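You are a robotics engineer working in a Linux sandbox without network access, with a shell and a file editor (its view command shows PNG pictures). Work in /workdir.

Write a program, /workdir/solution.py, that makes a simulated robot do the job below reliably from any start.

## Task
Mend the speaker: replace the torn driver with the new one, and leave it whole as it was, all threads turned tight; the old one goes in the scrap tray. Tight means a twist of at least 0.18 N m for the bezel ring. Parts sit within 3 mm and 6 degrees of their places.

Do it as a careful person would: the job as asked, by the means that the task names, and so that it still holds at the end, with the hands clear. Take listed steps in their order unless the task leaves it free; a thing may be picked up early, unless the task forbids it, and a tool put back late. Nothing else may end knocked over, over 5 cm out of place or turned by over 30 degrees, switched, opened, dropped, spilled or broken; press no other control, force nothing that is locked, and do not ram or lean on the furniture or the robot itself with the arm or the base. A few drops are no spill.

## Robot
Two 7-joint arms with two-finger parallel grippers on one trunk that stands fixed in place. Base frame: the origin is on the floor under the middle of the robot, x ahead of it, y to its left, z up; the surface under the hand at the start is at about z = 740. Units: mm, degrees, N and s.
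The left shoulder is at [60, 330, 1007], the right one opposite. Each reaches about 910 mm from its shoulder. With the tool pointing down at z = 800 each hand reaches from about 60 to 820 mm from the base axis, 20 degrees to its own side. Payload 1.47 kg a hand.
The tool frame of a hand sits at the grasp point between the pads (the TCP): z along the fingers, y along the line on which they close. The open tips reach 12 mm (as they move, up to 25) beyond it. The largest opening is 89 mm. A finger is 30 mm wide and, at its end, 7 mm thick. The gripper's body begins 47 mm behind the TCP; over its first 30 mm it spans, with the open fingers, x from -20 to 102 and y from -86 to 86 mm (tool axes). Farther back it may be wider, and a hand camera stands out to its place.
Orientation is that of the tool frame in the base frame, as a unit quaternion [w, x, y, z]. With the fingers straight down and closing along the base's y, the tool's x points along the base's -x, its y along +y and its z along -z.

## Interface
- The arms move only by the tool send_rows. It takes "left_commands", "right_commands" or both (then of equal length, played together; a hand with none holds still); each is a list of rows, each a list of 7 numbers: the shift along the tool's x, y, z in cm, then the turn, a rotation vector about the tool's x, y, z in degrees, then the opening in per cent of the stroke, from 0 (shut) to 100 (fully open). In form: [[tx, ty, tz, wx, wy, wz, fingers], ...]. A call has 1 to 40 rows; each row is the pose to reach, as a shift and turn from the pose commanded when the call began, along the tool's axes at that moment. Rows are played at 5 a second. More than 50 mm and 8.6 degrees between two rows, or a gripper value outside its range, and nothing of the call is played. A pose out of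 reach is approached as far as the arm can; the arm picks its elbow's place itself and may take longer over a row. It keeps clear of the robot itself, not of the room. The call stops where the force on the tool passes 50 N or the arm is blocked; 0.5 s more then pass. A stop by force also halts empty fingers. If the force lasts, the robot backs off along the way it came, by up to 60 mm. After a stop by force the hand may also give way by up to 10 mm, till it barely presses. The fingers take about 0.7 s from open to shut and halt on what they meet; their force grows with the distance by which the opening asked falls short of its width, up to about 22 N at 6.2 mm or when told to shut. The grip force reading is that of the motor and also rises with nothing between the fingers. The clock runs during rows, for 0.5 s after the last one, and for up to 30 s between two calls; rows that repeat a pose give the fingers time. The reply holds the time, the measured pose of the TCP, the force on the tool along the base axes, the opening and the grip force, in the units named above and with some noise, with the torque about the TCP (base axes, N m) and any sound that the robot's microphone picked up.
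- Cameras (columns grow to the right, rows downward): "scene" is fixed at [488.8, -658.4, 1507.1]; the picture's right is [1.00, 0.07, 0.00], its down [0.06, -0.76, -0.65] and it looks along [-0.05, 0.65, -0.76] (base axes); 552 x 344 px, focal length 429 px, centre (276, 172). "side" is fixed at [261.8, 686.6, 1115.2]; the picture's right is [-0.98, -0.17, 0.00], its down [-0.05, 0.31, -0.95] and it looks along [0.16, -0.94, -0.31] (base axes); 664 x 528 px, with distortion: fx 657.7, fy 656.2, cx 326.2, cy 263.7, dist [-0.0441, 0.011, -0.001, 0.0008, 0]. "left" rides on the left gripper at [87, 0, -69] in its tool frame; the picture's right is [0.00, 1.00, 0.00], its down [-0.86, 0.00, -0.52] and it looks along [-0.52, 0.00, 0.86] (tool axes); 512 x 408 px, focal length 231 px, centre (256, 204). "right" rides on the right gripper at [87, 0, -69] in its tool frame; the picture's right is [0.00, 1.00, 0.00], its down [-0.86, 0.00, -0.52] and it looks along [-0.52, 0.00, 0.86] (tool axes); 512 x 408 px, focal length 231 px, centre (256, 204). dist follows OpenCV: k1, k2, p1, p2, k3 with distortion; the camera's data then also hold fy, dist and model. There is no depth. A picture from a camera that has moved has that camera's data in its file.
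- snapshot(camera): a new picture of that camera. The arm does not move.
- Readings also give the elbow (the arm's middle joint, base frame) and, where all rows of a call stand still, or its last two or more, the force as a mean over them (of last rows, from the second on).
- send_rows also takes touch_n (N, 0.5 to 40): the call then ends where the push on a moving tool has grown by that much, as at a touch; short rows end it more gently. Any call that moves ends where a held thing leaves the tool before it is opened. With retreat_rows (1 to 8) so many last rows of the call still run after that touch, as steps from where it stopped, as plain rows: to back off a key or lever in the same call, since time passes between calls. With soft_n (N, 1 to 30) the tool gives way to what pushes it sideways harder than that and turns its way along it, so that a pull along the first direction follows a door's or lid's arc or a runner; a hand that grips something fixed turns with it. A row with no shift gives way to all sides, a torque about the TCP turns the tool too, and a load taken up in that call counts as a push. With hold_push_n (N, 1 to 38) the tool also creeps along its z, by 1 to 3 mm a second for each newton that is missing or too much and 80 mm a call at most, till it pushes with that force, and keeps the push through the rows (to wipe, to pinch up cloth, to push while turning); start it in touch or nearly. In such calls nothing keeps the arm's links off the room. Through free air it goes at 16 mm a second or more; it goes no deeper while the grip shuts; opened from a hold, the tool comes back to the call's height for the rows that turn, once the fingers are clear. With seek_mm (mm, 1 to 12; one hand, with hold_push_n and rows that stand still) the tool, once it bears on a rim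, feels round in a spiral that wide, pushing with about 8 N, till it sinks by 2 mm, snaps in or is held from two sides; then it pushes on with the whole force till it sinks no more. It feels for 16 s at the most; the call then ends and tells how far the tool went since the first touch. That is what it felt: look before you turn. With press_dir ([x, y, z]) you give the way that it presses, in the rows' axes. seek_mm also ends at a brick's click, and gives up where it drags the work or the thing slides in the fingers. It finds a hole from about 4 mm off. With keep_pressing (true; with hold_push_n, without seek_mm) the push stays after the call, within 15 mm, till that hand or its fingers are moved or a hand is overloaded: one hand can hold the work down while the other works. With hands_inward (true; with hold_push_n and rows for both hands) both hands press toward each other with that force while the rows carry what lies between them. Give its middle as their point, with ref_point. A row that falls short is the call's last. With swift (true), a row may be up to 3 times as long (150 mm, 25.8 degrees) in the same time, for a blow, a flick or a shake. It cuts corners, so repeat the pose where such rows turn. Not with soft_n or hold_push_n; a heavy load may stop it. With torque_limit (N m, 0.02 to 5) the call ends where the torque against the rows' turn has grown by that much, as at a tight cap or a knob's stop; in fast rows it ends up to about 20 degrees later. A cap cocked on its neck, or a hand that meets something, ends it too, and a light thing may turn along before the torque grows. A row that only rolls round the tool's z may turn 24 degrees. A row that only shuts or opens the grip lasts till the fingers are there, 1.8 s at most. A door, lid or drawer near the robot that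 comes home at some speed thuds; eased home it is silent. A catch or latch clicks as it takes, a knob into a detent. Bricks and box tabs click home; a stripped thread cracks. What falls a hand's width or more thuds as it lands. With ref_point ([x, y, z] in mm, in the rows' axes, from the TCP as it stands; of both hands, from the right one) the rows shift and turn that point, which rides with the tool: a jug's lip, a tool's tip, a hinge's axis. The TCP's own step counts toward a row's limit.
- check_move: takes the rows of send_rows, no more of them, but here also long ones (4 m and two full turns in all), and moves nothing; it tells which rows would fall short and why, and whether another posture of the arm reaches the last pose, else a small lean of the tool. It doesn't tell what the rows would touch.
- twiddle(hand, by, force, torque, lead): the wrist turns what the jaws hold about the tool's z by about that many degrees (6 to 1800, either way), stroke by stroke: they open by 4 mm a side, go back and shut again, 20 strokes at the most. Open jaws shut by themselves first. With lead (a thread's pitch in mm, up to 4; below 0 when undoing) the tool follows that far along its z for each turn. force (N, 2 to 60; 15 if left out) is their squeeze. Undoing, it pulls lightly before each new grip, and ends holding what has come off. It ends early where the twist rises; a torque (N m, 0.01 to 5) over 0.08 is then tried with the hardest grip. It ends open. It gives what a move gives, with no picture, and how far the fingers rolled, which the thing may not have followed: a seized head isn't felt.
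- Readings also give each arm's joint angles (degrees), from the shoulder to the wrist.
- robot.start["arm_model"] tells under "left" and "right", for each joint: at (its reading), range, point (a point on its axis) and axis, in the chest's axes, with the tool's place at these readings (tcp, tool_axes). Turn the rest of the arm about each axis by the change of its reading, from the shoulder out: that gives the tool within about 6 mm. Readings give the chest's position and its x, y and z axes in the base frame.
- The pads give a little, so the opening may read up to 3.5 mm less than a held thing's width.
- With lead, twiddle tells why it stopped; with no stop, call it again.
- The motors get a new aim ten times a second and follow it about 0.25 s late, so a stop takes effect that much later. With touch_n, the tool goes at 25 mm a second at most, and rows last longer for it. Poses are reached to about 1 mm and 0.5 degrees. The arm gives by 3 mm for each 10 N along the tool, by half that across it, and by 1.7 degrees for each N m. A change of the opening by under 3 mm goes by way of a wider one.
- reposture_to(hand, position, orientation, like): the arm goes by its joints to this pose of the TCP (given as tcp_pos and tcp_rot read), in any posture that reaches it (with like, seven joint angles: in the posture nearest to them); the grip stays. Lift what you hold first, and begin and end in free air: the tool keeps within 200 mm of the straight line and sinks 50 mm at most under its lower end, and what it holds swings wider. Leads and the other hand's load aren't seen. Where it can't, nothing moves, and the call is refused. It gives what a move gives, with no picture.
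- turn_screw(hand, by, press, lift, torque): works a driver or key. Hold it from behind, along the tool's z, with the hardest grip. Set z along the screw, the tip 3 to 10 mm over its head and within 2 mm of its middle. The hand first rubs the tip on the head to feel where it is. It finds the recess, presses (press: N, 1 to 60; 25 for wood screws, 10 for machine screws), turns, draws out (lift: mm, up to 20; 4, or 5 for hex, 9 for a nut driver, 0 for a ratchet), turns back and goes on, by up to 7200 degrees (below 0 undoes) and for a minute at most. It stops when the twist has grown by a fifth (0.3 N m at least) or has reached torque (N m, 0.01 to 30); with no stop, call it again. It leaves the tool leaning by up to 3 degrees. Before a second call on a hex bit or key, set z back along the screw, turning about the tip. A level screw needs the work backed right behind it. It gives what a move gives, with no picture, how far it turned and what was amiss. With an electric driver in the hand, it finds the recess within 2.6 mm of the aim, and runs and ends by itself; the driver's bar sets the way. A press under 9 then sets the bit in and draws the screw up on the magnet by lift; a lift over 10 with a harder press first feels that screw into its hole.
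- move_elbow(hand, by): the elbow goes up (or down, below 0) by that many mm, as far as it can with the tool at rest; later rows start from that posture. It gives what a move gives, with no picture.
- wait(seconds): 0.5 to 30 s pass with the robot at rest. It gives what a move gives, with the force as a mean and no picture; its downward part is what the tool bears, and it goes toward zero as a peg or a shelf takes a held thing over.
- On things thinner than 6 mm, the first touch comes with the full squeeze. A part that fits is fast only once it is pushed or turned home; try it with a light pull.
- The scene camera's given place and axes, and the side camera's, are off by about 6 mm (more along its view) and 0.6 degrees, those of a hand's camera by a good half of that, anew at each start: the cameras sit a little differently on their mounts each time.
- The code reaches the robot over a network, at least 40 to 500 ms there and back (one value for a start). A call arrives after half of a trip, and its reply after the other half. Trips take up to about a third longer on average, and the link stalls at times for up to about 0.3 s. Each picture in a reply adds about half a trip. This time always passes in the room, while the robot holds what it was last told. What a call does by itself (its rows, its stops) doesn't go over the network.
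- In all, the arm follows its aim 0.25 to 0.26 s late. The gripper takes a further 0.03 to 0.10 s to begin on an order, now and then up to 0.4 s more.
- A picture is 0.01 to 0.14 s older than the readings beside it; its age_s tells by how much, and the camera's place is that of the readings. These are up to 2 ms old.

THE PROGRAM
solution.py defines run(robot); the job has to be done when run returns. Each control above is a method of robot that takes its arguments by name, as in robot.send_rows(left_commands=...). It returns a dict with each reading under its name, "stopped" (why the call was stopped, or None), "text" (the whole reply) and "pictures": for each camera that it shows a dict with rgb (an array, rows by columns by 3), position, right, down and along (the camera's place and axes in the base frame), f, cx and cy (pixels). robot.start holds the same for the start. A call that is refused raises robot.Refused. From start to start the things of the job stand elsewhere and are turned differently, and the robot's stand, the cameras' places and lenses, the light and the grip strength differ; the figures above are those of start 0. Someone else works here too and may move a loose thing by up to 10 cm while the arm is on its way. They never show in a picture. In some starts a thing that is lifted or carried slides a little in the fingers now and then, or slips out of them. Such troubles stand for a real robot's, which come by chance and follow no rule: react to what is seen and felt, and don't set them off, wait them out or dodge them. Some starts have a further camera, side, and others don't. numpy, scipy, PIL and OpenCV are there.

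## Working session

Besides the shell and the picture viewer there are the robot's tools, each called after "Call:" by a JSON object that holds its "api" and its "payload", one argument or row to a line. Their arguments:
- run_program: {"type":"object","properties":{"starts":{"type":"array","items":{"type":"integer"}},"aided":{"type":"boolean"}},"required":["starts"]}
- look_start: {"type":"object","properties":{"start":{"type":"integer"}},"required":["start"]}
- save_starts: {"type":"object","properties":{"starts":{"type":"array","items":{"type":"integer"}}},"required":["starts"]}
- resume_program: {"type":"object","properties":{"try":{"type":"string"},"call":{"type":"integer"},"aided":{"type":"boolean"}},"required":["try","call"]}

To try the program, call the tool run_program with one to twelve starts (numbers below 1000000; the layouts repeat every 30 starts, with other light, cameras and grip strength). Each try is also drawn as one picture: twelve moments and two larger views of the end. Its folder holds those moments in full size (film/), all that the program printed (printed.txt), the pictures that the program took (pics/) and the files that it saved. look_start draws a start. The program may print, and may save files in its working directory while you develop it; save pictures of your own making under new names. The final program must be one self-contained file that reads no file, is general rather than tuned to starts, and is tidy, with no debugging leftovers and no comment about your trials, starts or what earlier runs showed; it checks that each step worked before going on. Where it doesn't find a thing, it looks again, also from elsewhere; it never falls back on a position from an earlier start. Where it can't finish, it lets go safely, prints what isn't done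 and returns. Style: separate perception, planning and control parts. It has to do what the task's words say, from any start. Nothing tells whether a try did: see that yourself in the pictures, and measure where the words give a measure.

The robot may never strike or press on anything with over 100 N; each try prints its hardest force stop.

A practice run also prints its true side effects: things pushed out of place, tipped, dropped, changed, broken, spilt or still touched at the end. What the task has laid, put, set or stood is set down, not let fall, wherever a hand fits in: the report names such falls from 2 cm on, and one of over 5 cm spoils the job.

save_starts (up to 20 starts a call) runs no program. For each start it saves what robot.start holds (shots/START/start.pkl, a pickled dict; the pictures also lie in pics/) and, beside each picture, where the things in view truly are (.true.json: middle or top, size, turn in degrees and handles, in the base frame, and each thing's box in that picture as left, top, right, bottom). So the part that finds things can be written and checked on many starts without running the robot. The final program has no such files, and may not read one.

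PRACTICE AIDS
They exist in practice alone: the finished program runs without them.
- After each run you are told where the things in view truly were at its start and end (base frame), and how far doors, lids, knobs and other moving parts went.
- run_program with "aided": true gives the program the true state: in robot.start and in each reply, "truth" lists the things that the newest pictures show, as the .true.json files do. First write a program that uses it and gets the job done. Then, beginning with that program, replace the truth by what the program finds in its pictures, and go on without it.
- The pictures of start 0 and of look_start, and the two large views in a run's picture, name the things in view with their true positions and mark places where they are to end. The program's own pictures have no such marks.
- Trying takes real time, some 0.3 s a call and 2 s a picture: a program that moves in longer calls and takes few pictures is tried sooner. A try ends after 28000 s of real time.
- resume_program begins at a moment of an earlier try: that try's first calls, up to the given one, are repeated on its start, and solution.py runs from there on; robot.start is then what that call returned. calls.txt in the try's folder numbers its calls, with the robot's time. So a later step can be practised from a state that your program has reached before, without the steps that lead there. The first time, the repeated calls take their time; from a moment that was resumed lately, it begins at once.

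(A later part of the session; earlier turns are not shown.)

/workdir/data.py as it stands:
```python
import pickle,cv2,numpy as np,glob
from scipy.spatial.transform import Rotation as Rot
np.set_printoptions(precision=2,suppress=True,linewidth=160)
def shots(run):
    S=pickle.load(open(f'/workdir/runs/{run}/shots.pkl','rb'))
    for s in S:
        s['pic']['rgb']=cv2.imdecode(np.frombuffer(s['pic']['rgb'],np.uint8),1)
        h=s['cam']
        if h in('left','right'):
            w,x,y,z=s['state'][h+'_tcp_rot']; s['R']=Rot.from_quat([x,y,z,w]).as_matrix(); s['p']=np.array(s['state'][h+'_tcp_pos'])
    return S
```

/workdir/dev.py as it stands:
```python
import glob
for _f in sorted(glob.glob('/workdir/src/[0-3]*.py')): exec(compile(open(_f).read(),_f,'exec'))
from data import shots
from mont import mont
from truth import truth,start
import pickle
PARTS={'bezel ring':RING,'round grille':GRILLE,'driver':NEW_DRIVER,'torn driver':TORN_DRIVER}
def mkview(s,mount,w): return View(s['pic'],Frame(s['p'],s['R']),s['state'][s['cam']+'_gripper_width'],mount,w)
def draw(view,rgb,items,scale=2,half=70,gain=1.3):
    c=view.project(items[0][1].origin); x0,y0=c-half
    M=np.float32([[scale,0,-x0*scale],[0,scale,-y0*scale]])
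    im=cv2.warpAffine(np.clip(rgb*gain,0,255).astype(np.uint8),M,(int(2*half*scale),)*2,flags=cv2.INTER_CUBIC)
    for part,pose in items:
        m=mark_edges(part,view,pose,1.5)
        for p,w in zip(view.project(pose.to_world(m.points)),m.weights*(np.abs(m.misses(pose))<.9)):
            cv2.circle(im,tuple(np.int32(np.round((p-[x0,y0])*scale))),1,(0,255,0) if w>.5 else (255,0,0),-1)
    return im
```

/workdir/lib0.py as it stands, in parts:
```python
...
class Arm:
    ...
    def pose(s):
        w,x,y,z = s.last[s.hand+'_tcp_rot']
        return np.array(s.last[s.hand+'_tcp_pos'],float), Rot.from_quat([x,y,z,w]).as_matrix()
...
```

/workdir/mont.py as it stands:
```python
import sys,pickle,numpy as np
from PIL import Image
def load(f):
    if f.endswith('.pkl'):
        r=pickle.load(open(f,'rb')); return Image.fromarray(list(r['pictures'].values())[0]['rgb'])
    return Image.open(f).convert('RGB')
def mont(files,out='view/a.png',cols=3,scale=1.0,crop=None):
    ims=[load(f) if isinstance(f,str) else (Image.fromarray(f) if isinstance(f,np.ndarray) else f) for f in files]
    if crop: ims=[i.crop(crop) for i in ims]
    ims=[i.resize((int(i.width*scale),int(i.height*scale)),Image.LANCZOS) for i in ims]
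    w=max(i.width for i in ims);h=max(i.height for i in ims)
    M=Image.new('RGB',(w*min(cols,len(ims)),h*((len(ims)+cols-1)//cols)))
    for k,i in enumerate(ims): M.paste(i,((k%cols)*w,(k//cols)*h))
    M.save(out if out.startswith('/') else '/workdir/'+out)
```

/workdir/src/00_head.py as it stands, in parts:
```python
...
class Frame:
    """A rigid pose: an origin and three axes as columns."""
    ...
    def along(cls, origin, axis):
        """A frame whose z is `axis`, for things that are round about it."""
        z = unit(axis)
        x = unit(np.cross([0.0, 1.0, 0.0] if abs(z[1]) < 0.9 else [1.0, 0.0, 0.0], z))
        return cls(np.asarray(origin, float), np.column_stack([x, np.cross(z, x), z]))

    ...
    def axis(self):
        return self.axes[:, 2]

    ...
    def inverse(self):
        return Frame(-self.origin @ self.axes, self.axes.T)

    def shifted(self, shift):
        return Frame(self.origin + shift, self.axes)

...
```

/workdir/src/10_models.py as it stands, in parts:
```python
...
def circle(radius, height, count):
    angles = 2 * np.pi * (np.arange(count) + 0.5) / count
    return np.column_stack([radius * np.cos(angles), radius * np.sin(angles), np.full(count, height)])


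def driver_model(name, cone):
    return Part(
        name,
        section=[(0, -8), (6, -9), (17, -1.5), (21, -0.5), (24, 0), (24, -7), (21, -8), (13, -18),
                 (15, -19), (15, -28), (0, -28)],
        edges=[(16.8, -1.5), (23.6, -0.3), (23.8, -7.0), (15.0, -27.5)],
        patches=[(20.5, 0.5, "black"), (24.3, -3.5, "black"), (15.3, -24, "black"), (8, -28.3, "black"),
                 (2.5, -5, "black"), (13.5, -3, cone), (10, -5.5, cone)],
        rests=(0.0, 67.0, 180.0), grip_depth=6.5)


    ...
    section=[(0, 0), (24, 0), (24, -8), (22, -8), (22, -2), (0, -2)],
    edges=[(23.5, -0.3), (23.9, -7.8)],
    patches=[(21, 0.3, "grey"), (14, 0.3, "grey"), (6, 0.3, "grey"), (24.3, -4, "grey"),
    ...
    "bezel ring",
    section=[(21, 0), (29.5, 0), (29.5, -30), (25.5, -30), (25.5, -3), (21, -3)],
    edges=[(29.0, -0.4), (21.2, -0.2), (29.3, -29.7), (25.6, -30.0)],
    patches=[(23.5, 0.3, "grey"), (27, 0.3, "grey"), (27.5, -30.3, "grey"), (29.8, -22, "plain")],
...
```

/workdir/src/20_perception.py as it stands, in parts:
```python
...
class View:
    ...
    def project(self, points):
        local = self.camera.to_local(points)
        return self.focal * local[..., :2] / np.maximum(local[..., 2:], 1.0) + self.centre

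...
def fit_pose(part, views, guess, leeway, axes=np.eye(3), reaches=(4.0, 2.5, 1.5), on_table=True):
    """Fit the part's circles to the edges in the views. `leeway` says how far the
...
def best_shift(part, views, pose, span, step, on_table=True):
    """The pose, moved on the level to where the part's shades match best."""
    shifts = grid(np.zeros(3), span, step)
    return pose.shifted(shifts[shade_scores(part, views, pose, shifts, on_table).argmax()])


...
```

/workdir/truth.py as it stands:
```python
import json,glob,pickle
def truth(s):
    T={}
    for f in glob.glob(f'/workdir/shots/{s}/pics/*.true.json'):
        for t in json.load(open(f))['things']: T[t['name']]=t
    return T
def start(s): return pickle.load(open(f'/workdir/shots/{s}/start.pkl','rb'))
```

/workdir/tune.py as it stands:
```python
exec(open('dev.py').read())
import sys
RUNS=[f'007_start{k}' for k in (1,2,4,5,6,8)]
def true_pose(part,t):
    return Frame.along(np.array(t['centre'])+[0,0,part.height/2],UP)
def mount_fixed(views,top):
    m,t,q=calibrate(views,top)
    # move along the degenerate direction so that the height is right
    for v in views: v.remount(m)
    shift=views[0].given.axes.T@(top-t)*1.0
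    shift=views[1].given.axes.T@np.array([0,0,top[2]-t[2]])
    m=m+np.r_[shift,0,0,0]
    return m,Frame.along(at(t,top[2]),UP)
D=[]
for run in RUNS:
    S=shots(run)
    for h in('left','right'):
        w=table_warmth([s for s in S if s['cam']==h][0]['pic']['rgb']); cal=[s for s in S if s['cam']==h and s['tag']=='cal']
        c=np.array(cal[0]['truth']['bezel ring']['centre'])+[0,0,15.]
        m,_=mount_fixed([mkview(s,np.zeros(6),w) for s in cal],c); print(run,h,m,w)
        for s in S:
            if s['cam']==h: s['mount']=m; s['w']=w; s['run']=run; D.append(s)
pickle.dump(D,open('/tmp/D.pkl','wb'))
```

View /workdir/view/a.png

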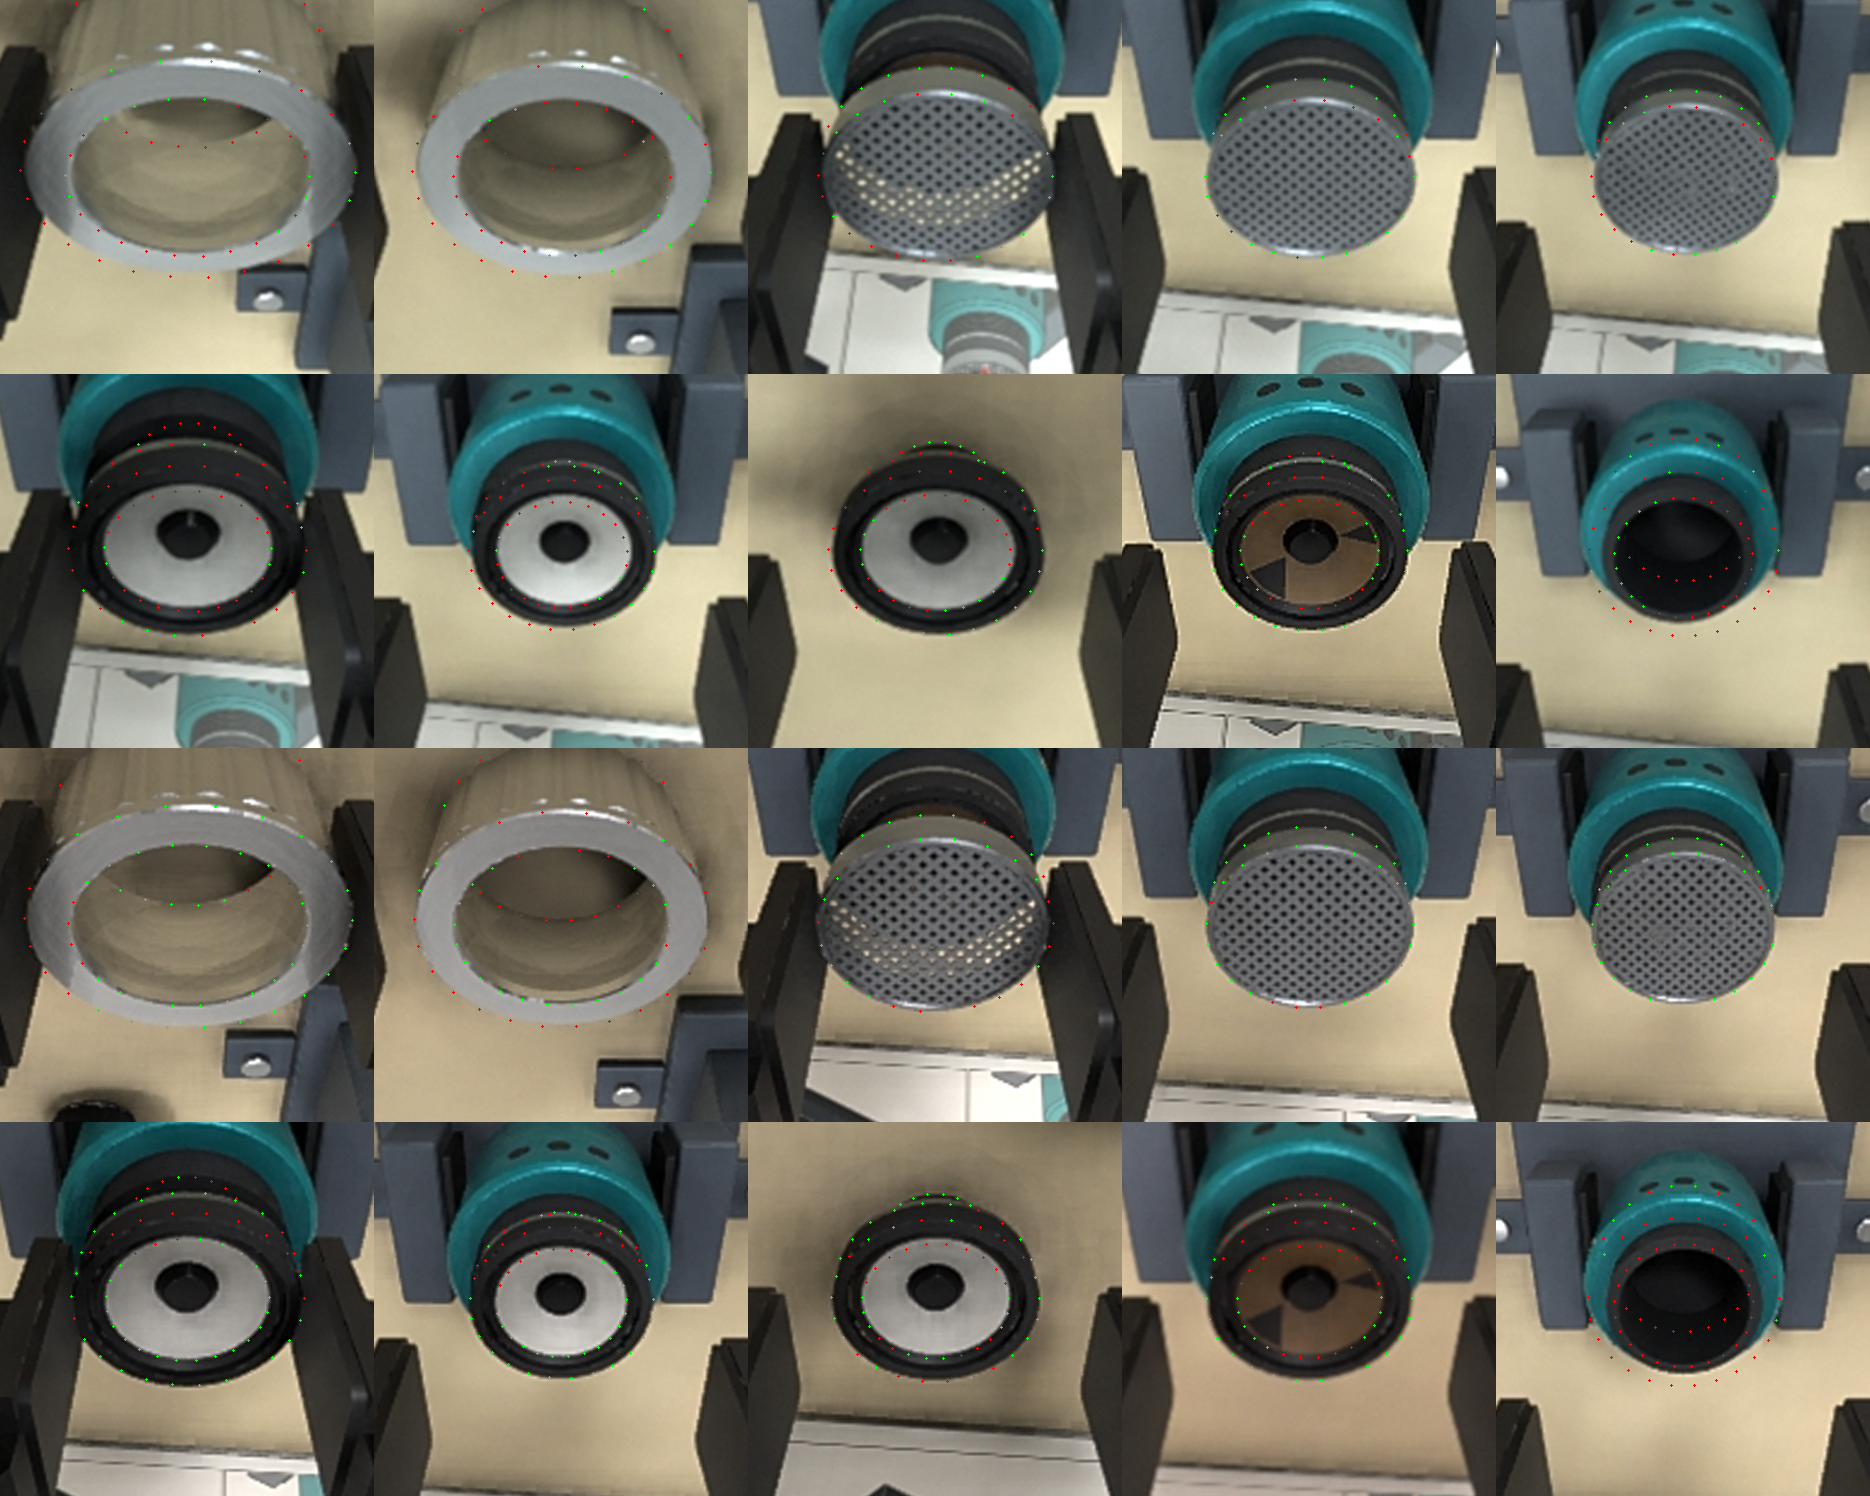

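```bash
cd /workdir && python3 - <<'EOF'
import re
p='src/10_models.py'; s=open(p).read()
s=s.replace("edges=[(16.8, -1.5), (23.6, -0.3), (23.8, -7.0), (15.0, -27.5)]","edges=[(17.2, -2.9), (23.65, -0.85), (23.8, -6.7), (14.9, -27.2)]")
s=s.replace("section=[(0, -8), (6, -9), (17, -1.5), (21, -0.5), (24, 0),","section=[(0, -9), (6, -9), (17, -3), (20, -0.5), (24, 0),")
s=s.replace('(2.5, -5, "black"), (13.5, -3, cone), (10, -5.5, cone)','(2.5, -5, "black"), (14, -4.5, cone), (11, -6, cone)')
s=s.replace("edges=[(23.5, -0.3), (23.9, -7.8)]","edges=[(23.5, -0.5), (23.8, -7.35)]")
s=s.replace("edges=[(29.0, -0.4), (21.2, -0.2), (29.3, -29.7), (25.6, -30.0)]","edges=[(28.9, -0.5), (21.25, -0.3), (29.1, -28.5), (25.1, -29.9)]")
s=s.replace("(25.5, -30), (25.5, -3)","(25, -30), (25, -3)")
open(p,'w').write(s)
EOF
python3 tune.py >/dev/null; cat > t2.py <<'EOF'
exec(open('dev.py').read())
import time
D=pickle.load(open('/tmp/D.pkl','rb'))
IN=np.array([5,0.5,5,1.0,8,0.01])
for s in D:
    k=s['tag'].split(' ',1)
    if k[0] not in('pre','pre2','grip','held','set') or k[1] not in s['truth'] or s['run'] not in('007_start2','007_start8','007_start4'): continue
    part=PARTS[k[1]]; t=s['truth'][k[1]]; v=mkview(s,s['mount'],s['w']); T=Frame.along(np.array(t['centre'])+[0,0,part.height/2],UP)
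    t0=time.time()
    if k[0] in('grip','held'):
        r=fit_pose(part,[v],T.shifted([1,0,-1.]),IN,v.tool.axes,on_table=False); g=v.tool.inverse()@r.pose
        print(s['run'][-1],s['tag'][:14].ljust(14),'err',r.pose.origin-T.origin,'inhand',g.origin,'pitch %.1f'%np.degrees(np.arcsin(g.axis[0])),t['tilt'],'e %.2f s %.2f t %.2f'%(r.edges,r.shades,time.time()-t0))
    elif k[0]!='pre2':
        r=fit_pose(part,[v],best_shift(part,[v],T.shifted([4,3,0.]),15,1.5,False),UPRIGHT,on_table=False)
        print(s['run'][-1],s['tag'][:14].ljust(14),'err',r.pose.origin-T.origin,'e %.2f s %.2f t %.2f'%(r.edges,r.shades,time.time()-t0))
EOF
python3 t2.py
```

```text
2 pre torn drive err [-0.46 -0.2   0.74] e 0.89 s 0.87 t 0.07
2 grip torn driv err [ 0.99 -0.39 -1.42] inhand [-1.25  0.01 17.43] pitch 0.8 0 e 0.74 s 0.92 t 0.04
2 held torn driv err [ 0.62 -0.16 -0.29] inhand [-0.69  0.44 16.99] pitch -0.1 0 e 0.80 s 0.92 t 0.03
2 held torn driv err [-0.25  0.01 -0.4 ] inhand [-0.42  0.01 16.5 ] pitch -0.0 0 e 0.83 s 0.94 t 0.04
2 set torn drive err [-0.39 -0.79 -0.03] e 0.92 s 0.94 t 0.04
2 held bezel rin err [ 0.89  0.57 -0.66] inhand [-0.39  0.46  0.06] pitch -0.3 1 e 0.95 s 1.00 t 0.04
2 held bezel rin err [ 0.85  0.57 -1.3 ] inhand [-0.95  0.57  0.3 ] pitch -0.3 1 e 0.85 s 0.99 t 0.04
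2 set bezel ring err [-0.28  0.76 -0.6 ] e 0.82 s 1.00 t 0.04
2 pre round gril err [-0.52  0.19  0.15] e 0.97 s 0.81 t 0.04
2 grip round gri err [ 0.05 -0.19 -0.61] inhand [ 0.09  0.34 17.31] pitch 0.1 0 e 0.88 s 0.79 t 0.03
2 held round gri err [ 0.17  0.42 -1.13] inhand [-0.34  0.45 17.33] pitch 0.4 0 e 0.98 s 0.72 t 0.04
2 held round gri err [ 0.05  0.39 -0.82] inhand [-0.02  0.62 17.32] pitch 0.2 0 e 0.92 s 0.74 t 0.04
2 set round gril err [-0.28  0.08  0.06] e 0.94 s 0.72 t 0.04
2 pre driver     err [-0.25  0.56  0.27] e 0.90 s 0.94 t 0.04
2 grip driver    err [ 0.47  0.3  -0.47] inhand [ 0.56  0.53 16.07] pitch 0.1 0 e 0.85 s 0.95 t 0.05
2 held driver    err [-0.1   0.18 -0.76] inhand [ 0.63  0.41 16.26] pitch 0.3 0 e 0.79 s 0.88 t 0.05
2 held driver    err [ 0.79 -0.01 -0.91] inhand [ 0.44  0.23 16.31] pitch 0.2 0 e 0.72 s 0.96 t 0.04
2 set driver     err [-0.6   0.62 -0.12] e 0.81 s 0.96 t 0.04
2 pre round gril err [-0.2   0.4  -0.13] e 0.97 s 0.72 t 0.03
2 grip round gri err [ 0.36  0.73 -0.76] inhand [ 0.18  0.37 16.96] pitch 0.4 0 e 0.95 s 0.74 t 0.03
2 held round gri err [ 0.89  0.23 -0.31] inhand [ 0.14  0.26 16.51] pitch 1.0 0 e 0.88 s 0.74 t 0.03
2 held round gri err [ 0.65  0.2  -0.86] inhand [ 0.09  0.34 16.46] pitch 0.5 0 e 0.90 s 0.73 t 0.03
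2 set round gril err [-0.58  0.63 -0.09] e 0.88 s 0.80 t 0.04
2 pre bezel ring err [-0.32  0.82 -0.16] e 0.81 s 1.00 t 0.04
2 grip bezel rin err [ 0.11  0.65 -1.06] inhand [ 0.79  0.25 -1.45] pitch 0.4 0 e 0.84 s 0.96 t 0.04
2 held bezel rin err [ 0.24  0.61 -1.16] inhand [ 0.65  0.41 -1.24] pitch 0.4 0 e 0.96 s 0.96 t 0.04
2 held bezel rin err [ 0.88  0.16 -1.21] inhand [ 1.02  0.46 -1.5 ] pitch 0.3 0 e 0.91 s 0.96 t 0.04
4 pre torn drive err [ 0.11 -0.14 -0.29] e 0.87 s 0.84 t 0.05
4 grip torn driv err [ 0.56  0.54 -1.56] inhand [-0.16  0.18 18.76] pitch 0.5 0 e 0.70 s 0.89 t 0.04
4 held torn driv err [ 0.16 -0.46 -0.01] inhand [ 0.54 -0.16 17.81] pitch -0.2 0 e 0.80 s 0.84 t 0.04
4 held torn driv err [ 0.41  0.01 -0.68] inhand [ 0.29 -0.09 18.18] pitch 0.1 0 e 0.81 s 0.95 t 0.04
4 set torn drive err [-0.35 -0.15 -0.42] e 0.88 s 0.93 t 0.04
4 held bezel rin err [ 1.46 -0.03 -1.71] inhand [-0.16  0.17 -0.59] pitch 0.1 1 e 0.98 s 0.92 t 0.03
4 held bezel rin err [ 1.34 -0.1  -1.08] inhand [-0.03  0.3  -1.02] pitch -0.0 1 e 0.88 s 0.97 t 0.04
4 set bezel ring err [ 0.23  0.35 -0.44] e 0.91 s 1.00 t 0.04
4 pre round gril err [-0.    0.06  0.19] e 0.94 s 0.81 t 0.03
4 grip round gri err [ 0.55 -0.33 -0.98] inhand [-1.49 -0.14 16.98] pitch 0.4 0 e 0.94 s 0.79 t 0.04
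4 held round gri err [ 0.57  0.24 -0.52] inhand [-1.3   0.04 16.52] pitch 0.3 0 e 1.00 s 0.76 t 0.04
4 held round gri err [ 0.49 -0.09 -0.41] inhand [-1.72 -0.2  16.6 ] pitch 1.1 0 e 0.92 s 0.75 t 0.03
4 set round gril err [-0.31  0.27 -0.38] e 0.97 s 0.73 t 0.04
4 pre driver     err [ 0.57 -0.19  0.31] e 0.88 s 0.94 t 0.05
4 grip driver    err [ 0.82 -0.12 -0.73] inhand [-1.05 -0.09 15.73] pitch 0.1 0 e 0.91 s 0.92 t 0.03
4 held driver    err [ 0.35 -0.43 -1.12] inhand [-0.78 -0.13 15.91] pitch 0.2 0 e 0.82 s 0.96 t 0.04
4 held driver    err [ 0.47  0.05 -0.34] inhand [-1.   -0.02 16.04] pitch 0.2 0 e 0.71 s 0.99 t 0.04
4 set driver     err [ 0.51 -0.24 -0.18] e 0.86 s 0.96 t 0.05
4 pre round gril err [-0.37  0.51  0.15] e 0.97 s 0.72 t 0.04
4 grip round gri err [ 1.07  0.02 -0.68] inhand [-1.1   0.21 17.98] pitch 0.8 0 e 0.95 s 0.76 t 0.03
4 held round gri err [ 0.79  0.08 -0.31] inhand [-1.42  0.27 18.11] pitch 1.2 0 e 0.94 s 0.77 t 0.03
4 held round gri err [ 0.35 -0.27 -0.59] inhand [-0.48 -0.07 17.29] pitch 0.1 0 e 0.99 s 0.78 t 0.03
4 set round gril err [0.26 0.61 0.07] e 0.93 s 0.82 t 0.03
4 pre bezel ring err [ 0.44 -0.04 -0.59] e 0.98 s 1.00 t 0.05
4 pre bezel ring err [ 0.24  0.54 -0.8 ] e 0.91 s 1.00 t 0.04
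4 grip bezel rin err [ 0.9  -0.37 -1.4 ] inhand [-1.4  -0.17 -0.6 ] pitch 0.9 0 e 0.83 s 0.96 t 0.04
4 held bezel rin err [ 1.16  0.19 -1.7 ] inhand [-1.46 -0.32 -0.51] pitch 0.6 0 e 0.95 s 0.91 t 0.04
4 held bezel rin err [ 1.03  0.37 -1.05] inhand [-1.23 -0.13 -0.55] pitch 0.7 0 e 0.96 s 0.91 t 0.05
8 pre torn drive err [-0.53  0.09  0.63] e 0.72 s 0.90 t 0.06
8 grip torn driv err [ 0.51  0.29 -0.43] inhand [ 0.12  0.16 16.63] pitch -0.4 0 e 0.67 s 0.94 t 0.04
8 held torn driv err [ 0.26 -0.29  0.12] inhand [ 0.48 -0.03 15.98] pitch -0.6 0 e 0.78 s 0.89 t 0.04
8 held torn driv err [-0.05  0.22 -0.48] inhand [ 0.49 -0.41 15.88] pitch -0.0 0 e 0.86 s 0.90 t 0.04
8 set torn drive err [ 0.03 -0.22 -0.25] e 0.90 s 0.74 t 0.04
8 held bezel rin err [ 0.88  0.14 -0.83] inhand [-1.58  0.04  1.23] pitch 0.0 0 e 0.99 s 1.00 t 0.03
8 held bezel rin err [ 0.39  0.42 -0.63] inhand [-1.59  0.11  0.93] pitch -0.1 0 e 0.89 s 0.97 t 0.04
8 set bezel ring err [-0.08  0.02 -0.73] e 0.92 s 1.00 t 0.04
8 pre round gril err [0.13 0.43 0.03] e 0.91 s 0.80 t 0.04
8 grip round gri err [ 0.72 -0.08 -0.91] inhand [-0.49 -0.08 16.91] pitch -0.1 0 e 0.91 s 0.74 t 0.03
8 held round gri err [ 0.55 -0.61 -0.99] inhand [-0.12 -0.31 16.99] pitch 0.1 0 e 0.94 s 0.72 t 0.04
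8 held round gri err [ 1.06  0.45 -0.51] inhand [-0.33 -0.15 16.51] pitch 0.2 0 e 0.81 s 0.72 t 0.04
8 set round gril err [ 0.15 -0.01 -0.47] e 0.94 s 0.72 t 0.05
8 pre driver     err [ 1.02 17.08 -0.01] e 0.04 s 0.00 t 0.04
8 pre driver     err [-0.37  0.12  0.1 ] e 0.96 s 0.93 t 0.04
8 grip driver    err [ 0.09  0.3  -0.55] inhand [-1.36  0.09 17.46] pitch -0.2 0 e 0.90 s 0.93 t 0.04
8 held driver    err [ 0.8   0.54 -0.16] inhand [-1.36 -0.06 17.36] pitch -0.1 0 e 0.80 s 0.98 t 0.05
8 held driver    err [ 1.38 -0.01 -0.7 ] inhand [-1.94 -0.02 17.61] pitch 0.1 0 e 0.73 s 0.99 t 0.04
8 set driver     err [ 0.87 -0.15 -0.64] e 0.86 s 0.97 t 0.05
8 pre round gril err [ 0.32 -0.03 -0.39] e 1.00 s 0.72 t 0.04
8 grip round gri err [ 0.49  0.21 -0.54] inhand [-1.76  0.   17.25] pitch 0.6 0 e 0.90 s 0.72 t 0.03
8 held round gri err [ 0.39  0.21 -0.94] inhand [-1.65 -0.1  17.44] pitch 0.7 0 e 0.92 s 0.72 t 0.04
8 held round gri err [ 0.52 -0.16 -0.06] inhand [-1.09  0.04 17.06] pitch -0.2 0 e 0.94 s 0.73 t 0.04
8 set round gril err [-0.16 -0.1  -0.18] e 0.96 s 0.79 t 0.04
8 pre bezel ring err [-0.07  0.17 -0.59] e 0.91 s 1.00 t 0.05
8 grip bezel rin err [ 0.71  0.11 -1.37] inhand [-1.51  0.1  -1.22] pitch 0.5 0 e 0.86 s 0.96 t 0.04
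8 held bezel rin err [ 1.49  0.3  -0.93] inhand [-1.9   0.09 -1.16] pitch 0.5 0 e 0.90 s 0.87 t 0.04
8 held bezel rin err [ 0.92 -0.5  -0.91] inhand [-1.42 -0.   -1.28] pitch 0.4 0 e 0.99 s 0.95 t 0.04
```

```bash
cd /workdir && python3 - <<'EOF'
from truth import *
import numpy as np,pickle
for s in range(30):
    d=start(s); T=truth(s)
    print(s,*[ (np.int32(d[h+'_tcp_pos']).tolist(),np.int32(d[h+'_joint angles']).tolist()) for h in('left','right')],T['bezel ring']['centre'][:2],T['bezel ring']['yaw'])
D=pickle.load(open('/tmp/D.pkl','rb'))
for s in D:
    if s['tag'] in('grip driver','grip torn driver','set torn driver'): print(s['run'],s['cam'],s['tag'],np.int32(s['p']),np.int32(s['state'][s['cam']+'_joint angles']))
print([j['range'] for j in d['arm_model']['right']['joints']] if 'joints' in d['arm_model']['right'] else d['arm_model']['right'])
EOF
```

```text
0 ([437, 151, 1033], [66, -15, -36, 118, -9, 74, -146]) ([391, -246, 1102], [82, -43, -43, 117, -28, 96, -135]) [510.0, -60.0] -90.0
1 ([381, 89, 1094], [45, -14, -7, 111, -2, 83, -141]) ([380, -262, 1067], [62, -39, -35, 126, -21, 86, -145]) [460.0, -60.0] -90.0
2 ([416, 201, 1083], [37, -20, -14, 117, -5, 82, -155]) ([359, -154, 1109], [59, -27, -21, 117, -9, 88, -139]) [460.0, -10.0] -90.0
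3 ([503, 375, 1009], [-89, -26, 71, 115, 25, 75, 153]) ([388, -53, 1081], [35, -9, 3, 108, 0, 81, -140]) [410.0, 90.0] -90.0
4 ([420, 286, 1047], [29, -24, -18, 125, -7, 77, -165]) ([433, -162, 1028], [82, -22, -50, 120, -17, 75, -140]) [460.0, 40.0] -90.0
5 ([414, 206, 1095], [85, -34, -47, 114, -25, 90, -136]) ([442, -135, 1050], [60, -11, -30, 113, -5, 76, -148]) [410.0, 40.0] -90.0
6 ([366, 138, 1112], [44, -22, -9, 114, -3, 87, -144]) ([441, -231, 1026], [89, -38, -57, 121, -32, 82, -136]) [410.0, -60.0] -90.0
7 ([436, 407, 1021], [-36, -19, 21, 126, 7, 72, 161]) ([388, -47, 1091], [37, -8, 3, 105, 0, 82, -139]) [410.0, 90.0] -90.0
8 ([364, 142, 1111], [48, -23, -12, 115, -5, 87, -143]) ([472, -308, 1011], [84, -39, -64, 120, -35, 81, -147]) [510.0, -60.0] -90.0
9 ([376, 108, 1115], [51, -17, -13, 109, -3, 87, -141]) ([401, -229, 1079], [64, -31, -36, 120, -17, 85, -145]) [460.0, -60.0] -90.0
10 ([420, 194, 1035], [38, -19, -15, 124, -5, 74, -154]) ([439, -222, 1117], [93, -35, -54, 106, -28, 95, -137]) [460.0, -10.0] -90.0
11 ([438, 149, 1065], [49, -12, -21, 113, -4, 78, -150]) ([462, -283, 1013], [87, -41, -62, 121, -36, 82, -142]) [410.0, -60.0] -90.0
12 ([450, 248, 1017], [73, -27, -52, 123, -21, 75, -149]) ([456, -75, 1035], [28, -1, 4, 107, 0, 74, -147]) [460.0, 40.0] -90.0
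13 ([390, 248, 1120], [59, -32, -31, 115, -16, 92, -148]) ([386, -64, 1077], [37, -11, 1, 110, 0, 80, -141]) [460.0, 90.0] -90.0
14 ([445, 125, 1041], [39, -8, -11, 113, -1, 74, -150]) ([401, -229, 1069], [64, -31, -36, 122, -18, 84, -145]) [410.0, -60.0] -90.0
15 ([418, 197, 1087], [37, -19, -14, 115, -4, 82, -155]) ([362, -147, 1099], [57, -25, -20, 118, -8, 86, -140]) [460.0, 40.0] -90.0
16 ([430, 169, 1011], [66, -18, -38, 124, -12, 71, -146]) ([343, -188, 1118], [64, -34, -25, 119, -14, 92, -137]) [510.0, -60.0] -90.0
17 ([433, 161, 1015], [39, -13, -13, 122, -3, 70, -152]) ([426, -284, 1081], [82, -43, -50, 116, -32, 93, -141]) [410.0, -60.0] -90.0
18 ([399, 233, 1108], [84, -40, -45, 115, -27, 95, -135]) ([444, -128, 1057], [53, -9, -23, 111, -3, 77, -149]) [410.0, 40.0] -90.0
19 ([348, 178, 1106], [55, -31, -19, 120, -10, 89, -141]) ([373, -119, 1117], [57, -19, -18, 110, -6, 88, -140]) [510.0, 40.0] -90.0
20 ([438, 146, 1040], [48, -12, -20, 116, -4, 74, -150]) ([419, -195, 1015], [65, -24, -38, 126, -15, 72, -145]) [410.0, -60.0] -90.0
21 ([484, 121, 1023], [21, -1, 4, 108, 0, 72, -153]) ([421, -190, 1066], [93, -36, -53, 117, -28, 87, -132]) [410.0, -60.0] -90.0
22 ([375, 111, 1095], [46, -18, -9, 114, -3, 83, -142]) ([369, -130, 1072], [62, -23, -23, 120, -9, 81, -138]) [510.0, -10.0] -90.0
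23 ([385, 70, 1078], [33, -12, 4, 111, 0, 80, -142]) ([356, -294, 1088], [72, -52, -38, 125, -29, 98, -138]) [410.0, -110.0] -90.0
24 ([390, 247, 1046], [80, -46, -46, 127, -31, 88, -134]) ([454, -85, 1046], [26, -3, 5, 107, 0, 75, -148]) [410.0, 90.0] -90.0
25 ([459, 60, 989], [28, 1, 6, 111, 0, 67, -145]) ([379, -264, 1091], [74, -44, -40, 122, -26, 94, -139]) [560.0, -110.0] -90.0
26 ([346, 183, 1106], [61, -33, -23, 121, -12, 89, -138]) ([435, -158, 1030], [83, -21, -50, 119, -16, 75, -140]) [410.0, -10.0] -90.0
27 ([434, 159, 1051], [40, -13, -13, 116, -3, 76, -152]) ([365, -141, 1095], [58, -24, -20, 118, -8, 85, -139]) [460.0, -10.0] -90.0
28 ([361, 149, 1112], [63, -26, -24, 115, -10, 88, -138]) ([421, -191, 1059], [65, -23, -36, 119, -13, 79, -146]) [460.0, -60.0] -90.0
29 ([457, 73, 1023], [28, -1, 3, 108, 0, 72, -147]) ([379, -265, 1120], [74, -42, -38, 116, -25, 97, -140]) [410.0, -110.0] -90.0
007_start1 left grip torn driver [460 -60 839] [  71   28  -31  104   18   51 -147]
007_start1 left set torn driver [346  74 820] [  75   -1  -33  145   -1   35 -137]
007_start1 right grip driver [ 389 -257  783] [  74   -5  -64  155  -10   26 -160]
007_start2 left grip torn driver [459 -10 840] [  72   23  -34  113   17   48 -151]
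007_start2 left set torn driver [487 172 822] [  59   13  -39  130   12   39 -169]
007_start2 right grip driver [ 411 -219  783] [  75    4  -56  149    7   27 -167]
007_start4 left grip torn driver [460  40 841] [  70   17  -35  121   14   45 -154]
007_start4 left set torn driver [466 280 823] [  22    2  -15  140    1   37 -173]
007_start4 right grip driver [ 513 -113  783] [ -41   72   83  114  -76   77 -109]
007_start5 left grip torn driver [410  39 841] [ 102   17  -64  129   22   45 -156]
007_start5 left set torn driver [349 269 826] [  69  -37  -63  159  -46   49 -134]
007_start5 right grip driver [ 424 -264  784] [  63    4  -52  149    6   28 -174]
007_start6 left grip torn driver [408 -61 841] [  71   21  -25  113   12   47 -140]
007_start6 left set torn driver [434 151 826] [  65    4  -39  139    4   38 -157]
007_start6 right grip driver [ 467 -173  786] [ 124  -56  -99  130  -67   62 -113]
007_start8 left grip torn driver [510 -59 840] [  67   36  -33   94   22   56 -153]
007_start8 left set torn driver [381 134 823] [  78   -4  -47  147   -5   35 -144]
007_start8 right grip driver [ 615 -109  784] [ 152  -68 -107   91  -68   73 -123]
{'at': [74.31, -42.4, -38.85, 116.82, -25.35, 97.74, -140.07], 'range': [[-175.0, 175.0], [-116.0, 118.0], [-175.0, 175.0], [-3.0, 181.0], [-175.0, 175.0], [-95.0, 178.0], [-175.0, 175.0]], 'point': [[60.0, -330.0, 0.0], [60.0, -330.0, 0.0], [6.6, -520.2, 216.4], [46.4, -500.1, 243.9], [320.7, -313.8, 359.8], [320.7, -313.8, 359.8], [379.2, -265.1, 262.8]], 'axis': [[0.0, 0.0, 1.0], [-0.9627, 0.2704, 0.0], [-0.1823, -0.6492, 0.7384], [-0.6245, 0.6566, 0.423], [0.76, 0.6356, 0.1354], [-0.6414, 0.7672, -0.0013], [0.0014, -0.0005, -1.0]], 'slides': [False, False, False, False, False, False, False], 'tcp': [379.4, -265.2, 113.0], 'tool_axes':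 [[-1.0, 0.0007, -0.0014], [0.0007, 1.0, -0.0005], [0.0014, -0.0005, -1.0]]}
```

```bash
cd /workdir && cat > v2.py <<'EOF'
exec(open('dev.py').read())
D=pickle.load(open('/tmp/D.pkl','rb'))
ims=[]
L=[s for s in D if s['run']=='007_start2' and s['tag']=='cal' and s['cam']=='left']
for z in (748,780):
  for s in L[1:4]:
    v=mkview(s,s['mount'],s['w']); c=np.array([460,-10,z]); g=np.arange(-100,100,0.35)
    X=c+np.stack(np.broadcast_arrays(g[:,None],g[None,:],0),-1); uv=np.float32(v.project(X))
    im=np.clip(cv2.remap(s['pic']['rgb'],uv[...,0],uv[...,1],cv2.INTER_CUBIC)*1.5,0,255).astype(np.uint8)
    for a in range(-80,81,10):
        for b in range(-80,81,10): cv2.circle(im,(int((a+100)/.35),int((b+100)/.35)),2 if a%50==0 and b%50==0 else 1,(255,0,0),-1)
    ims.append(im)
mont(ims+[start(14)['pictures']['right']['rgb']],cols=3)
EOF
python3 v2.py
```

```text
(no output)
```

View /workdir/view/a.png

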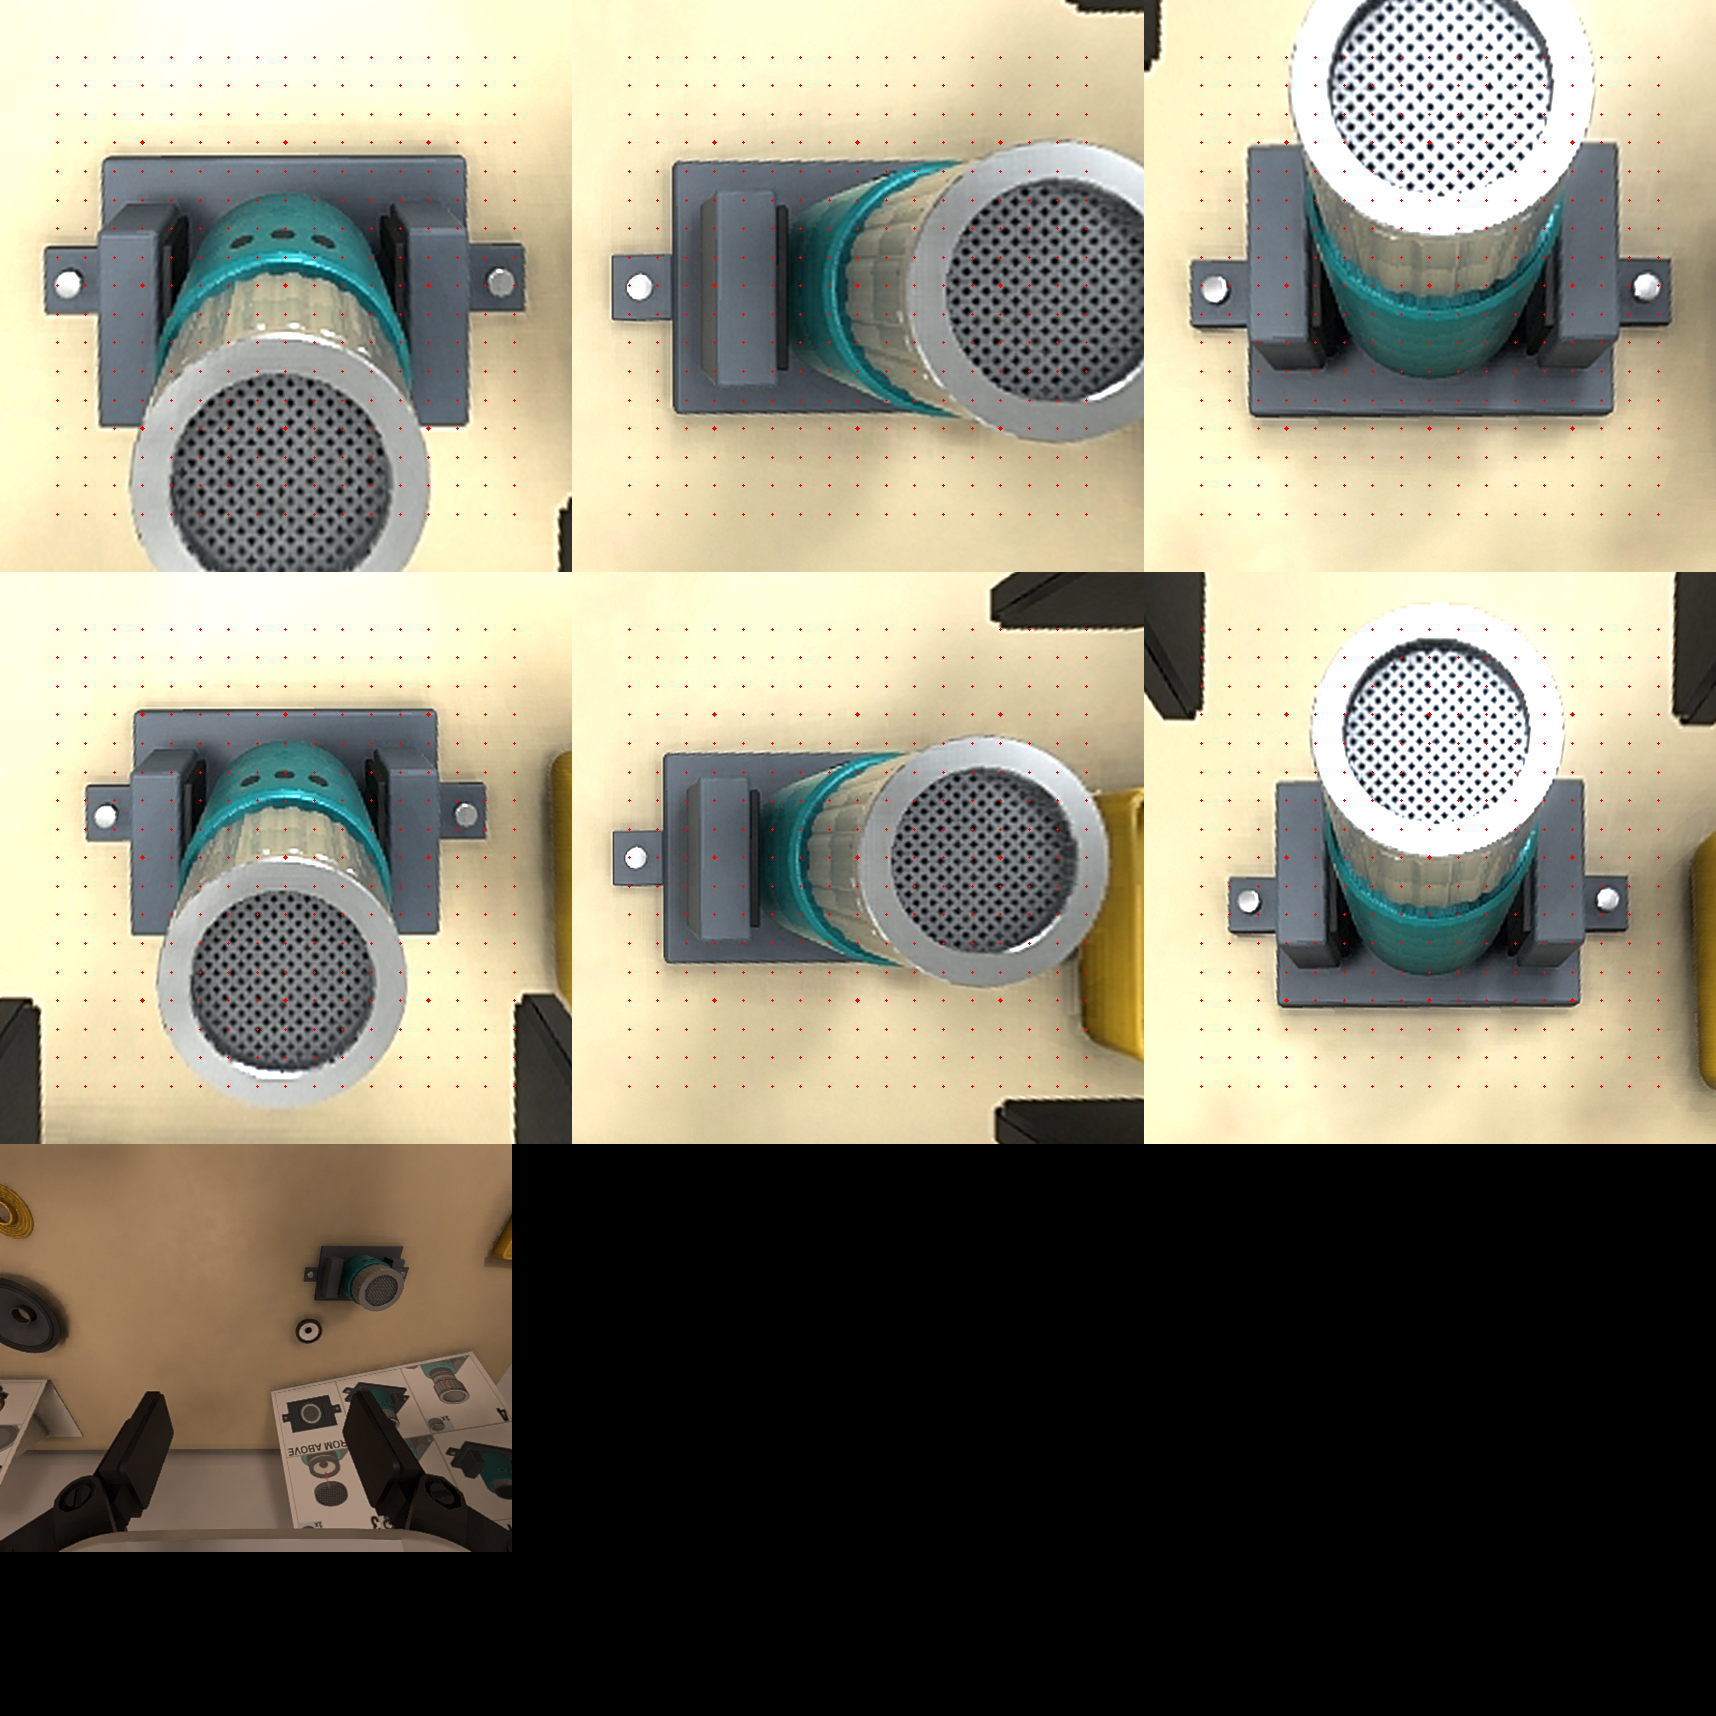

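```bash
cd /workdir && python3 - <<'EOF'
import numpy as np,pickle
D=pickle.load(open('/tmp/D.pkl','rb'))
for s in D:
    if s['run'] in('007_start4','007_start8') and s['cam']=='right' and s['tag'].split()[0] in('cal','off','grip','set','done','seated'): print(s['run'][-1],s['tag'].ljust(18),np.int32(s['p']),np.int32(s['state']['right_joint angles']),np.int32(s['state']['right_elbow']))
EOF
grep -h "tw " runs/007_start*/printed.txt
```

```text
4 cal                [457  39 928] [  91   25  -57  102   23   64 -153] [  99 -172 1261]
4 cal                [459  38 864] [  88   31  -53  106   29   57 -157] [ 105 -151 1242]
4 cal                [459  39 865] [ 98  41 -67 105  43  63 -75] [  79 -116 1213]
4 cal                [459  39 865] [103  53 -78 104  56  72   7] [  53  -79 1171]
4 off                [461  41 845] [ -18   72   89  103  -72   84 -170] [ 341 -368 1097]
4 set bezel ring     [358 -60 803] [-42  63  89 136 -70  71 -90] [ 286 -468 1138]
4 grip round grille  [459  39 848] [-18  63  83 103 -65  78 -98] [ 328 -363 1131]
4 set round grille   [352  29 799] [-22  61  83 123 -68  69 -84] [ 320 -376 1141]
4 grip driver        [ 513 -113  783] [ -41   72   83  114  -76   77 -109] [ 306 -475 1086]
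4 set driver         [459  40 873] [-18  65  88 102 -65  83 -98] [ 326 -365 1127]
4 grip round grille  [355  27 765] [-21  68  80 123 -76  70 -82] [ 336 -384 1107]
4 set round grille   [458  39 883] [-18  63  88 101 -64  83 -98] [ 325 -362 1136]
4 grip bezel ring    [348  -3 768] [-28  67  82 129 -76  70 -82] [ 323 -412 1112]
4 seated             [459  40 839] [-18  66  84 103 -68  79 -97] [ 329 -365 1119]
4 done               [460  39 879] [ 17  22  28 105 -12  56   9] [ 198 -261 1259]
8 cal                [509 -60 929] [ 149  -32 -106  106  -33   67 -125] [ 231 -371 1247]
8 cal                [510 -60 865] [ 152  -37 -112  110  -40   60 -122] [ 253 -375 1227]
8 cal                [509 -59 865] [ 159  -29 -122  111  -30   55  -38] [ 230 -348 1248]
8 cal                [509 -60 864] [ 159  -29 -122  111  -30   55   50] [ 232 -349 1249]
8 off                [509 -60 846] [ 145  -64  -93  109  -67   78 -157] [ 308 -437 1129]
8 set bezel ring     [ 409 -160  805] [ 118  -57  -89  139  -67   65 -107] [ 222 -521 1164]
8 grip round grille  [510 -60 848] [ 147  -56  -99  109  -59   72 -111] [ 296 -419 1161]
8 set round grille   [404 -69 799] [138 -54 -96 131 -65  63 -98] [ 276 -453 1170]
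8 grip driver        [ 615 -109  784] [ 152  -68 -107   91  -68   73 -123] [ 329 -415 1100]
8 set driver         [508 -59 875] [ 146  -57  -94  107  -59   77 -111] [ 296 -425 1161]
8 grip round grille  [403 -69 764] [ 141  -59 -101  131  -71   62  -95] [ 291 -450 1154]
8 set round grille   [508 -58 883] [ 145  -56  -94  107  -58   77 -111] [ 292 -423 1165]
8 grip bezel ring    [ 410 -160  767] [ 121  -59  -97  139  -73   62 -104] [ 241 -519 1155]
8 seated             [508 -57 851] [ 147  -57  -98  109  -60   73 -110] [ 297 -421 1160]
tw [460.1 -59.7 837.7] -900.0 -142.9
tw [459.7 -59.2 844.8] -370.0 -151.2
tw [460.6  -9.8 839.8] -910.0 -145.1
tw [459.8  -9.9 846.3] -190.0 -153.5
tw [460.   40.3 838.3] -910.0 -140.9
tw [461.1  41.  845.1] -268.0 -170.0
tw [459.   39.5 834.3] 1080.0
tw [410.1  40.1 840.1] -920.0 -145.7
tw [409.8  40.2 846.8] -220.0 -175.3
tw [410.  -59.9 839.4] -960.0 -159.2
tw [410.  -60.4 847. ] -180.0 -159.6
tw [510.4 -59.5 840.8] -950.0 -157.5
tw [509.4 -60.3 846.4] -180.0 -157.8
```

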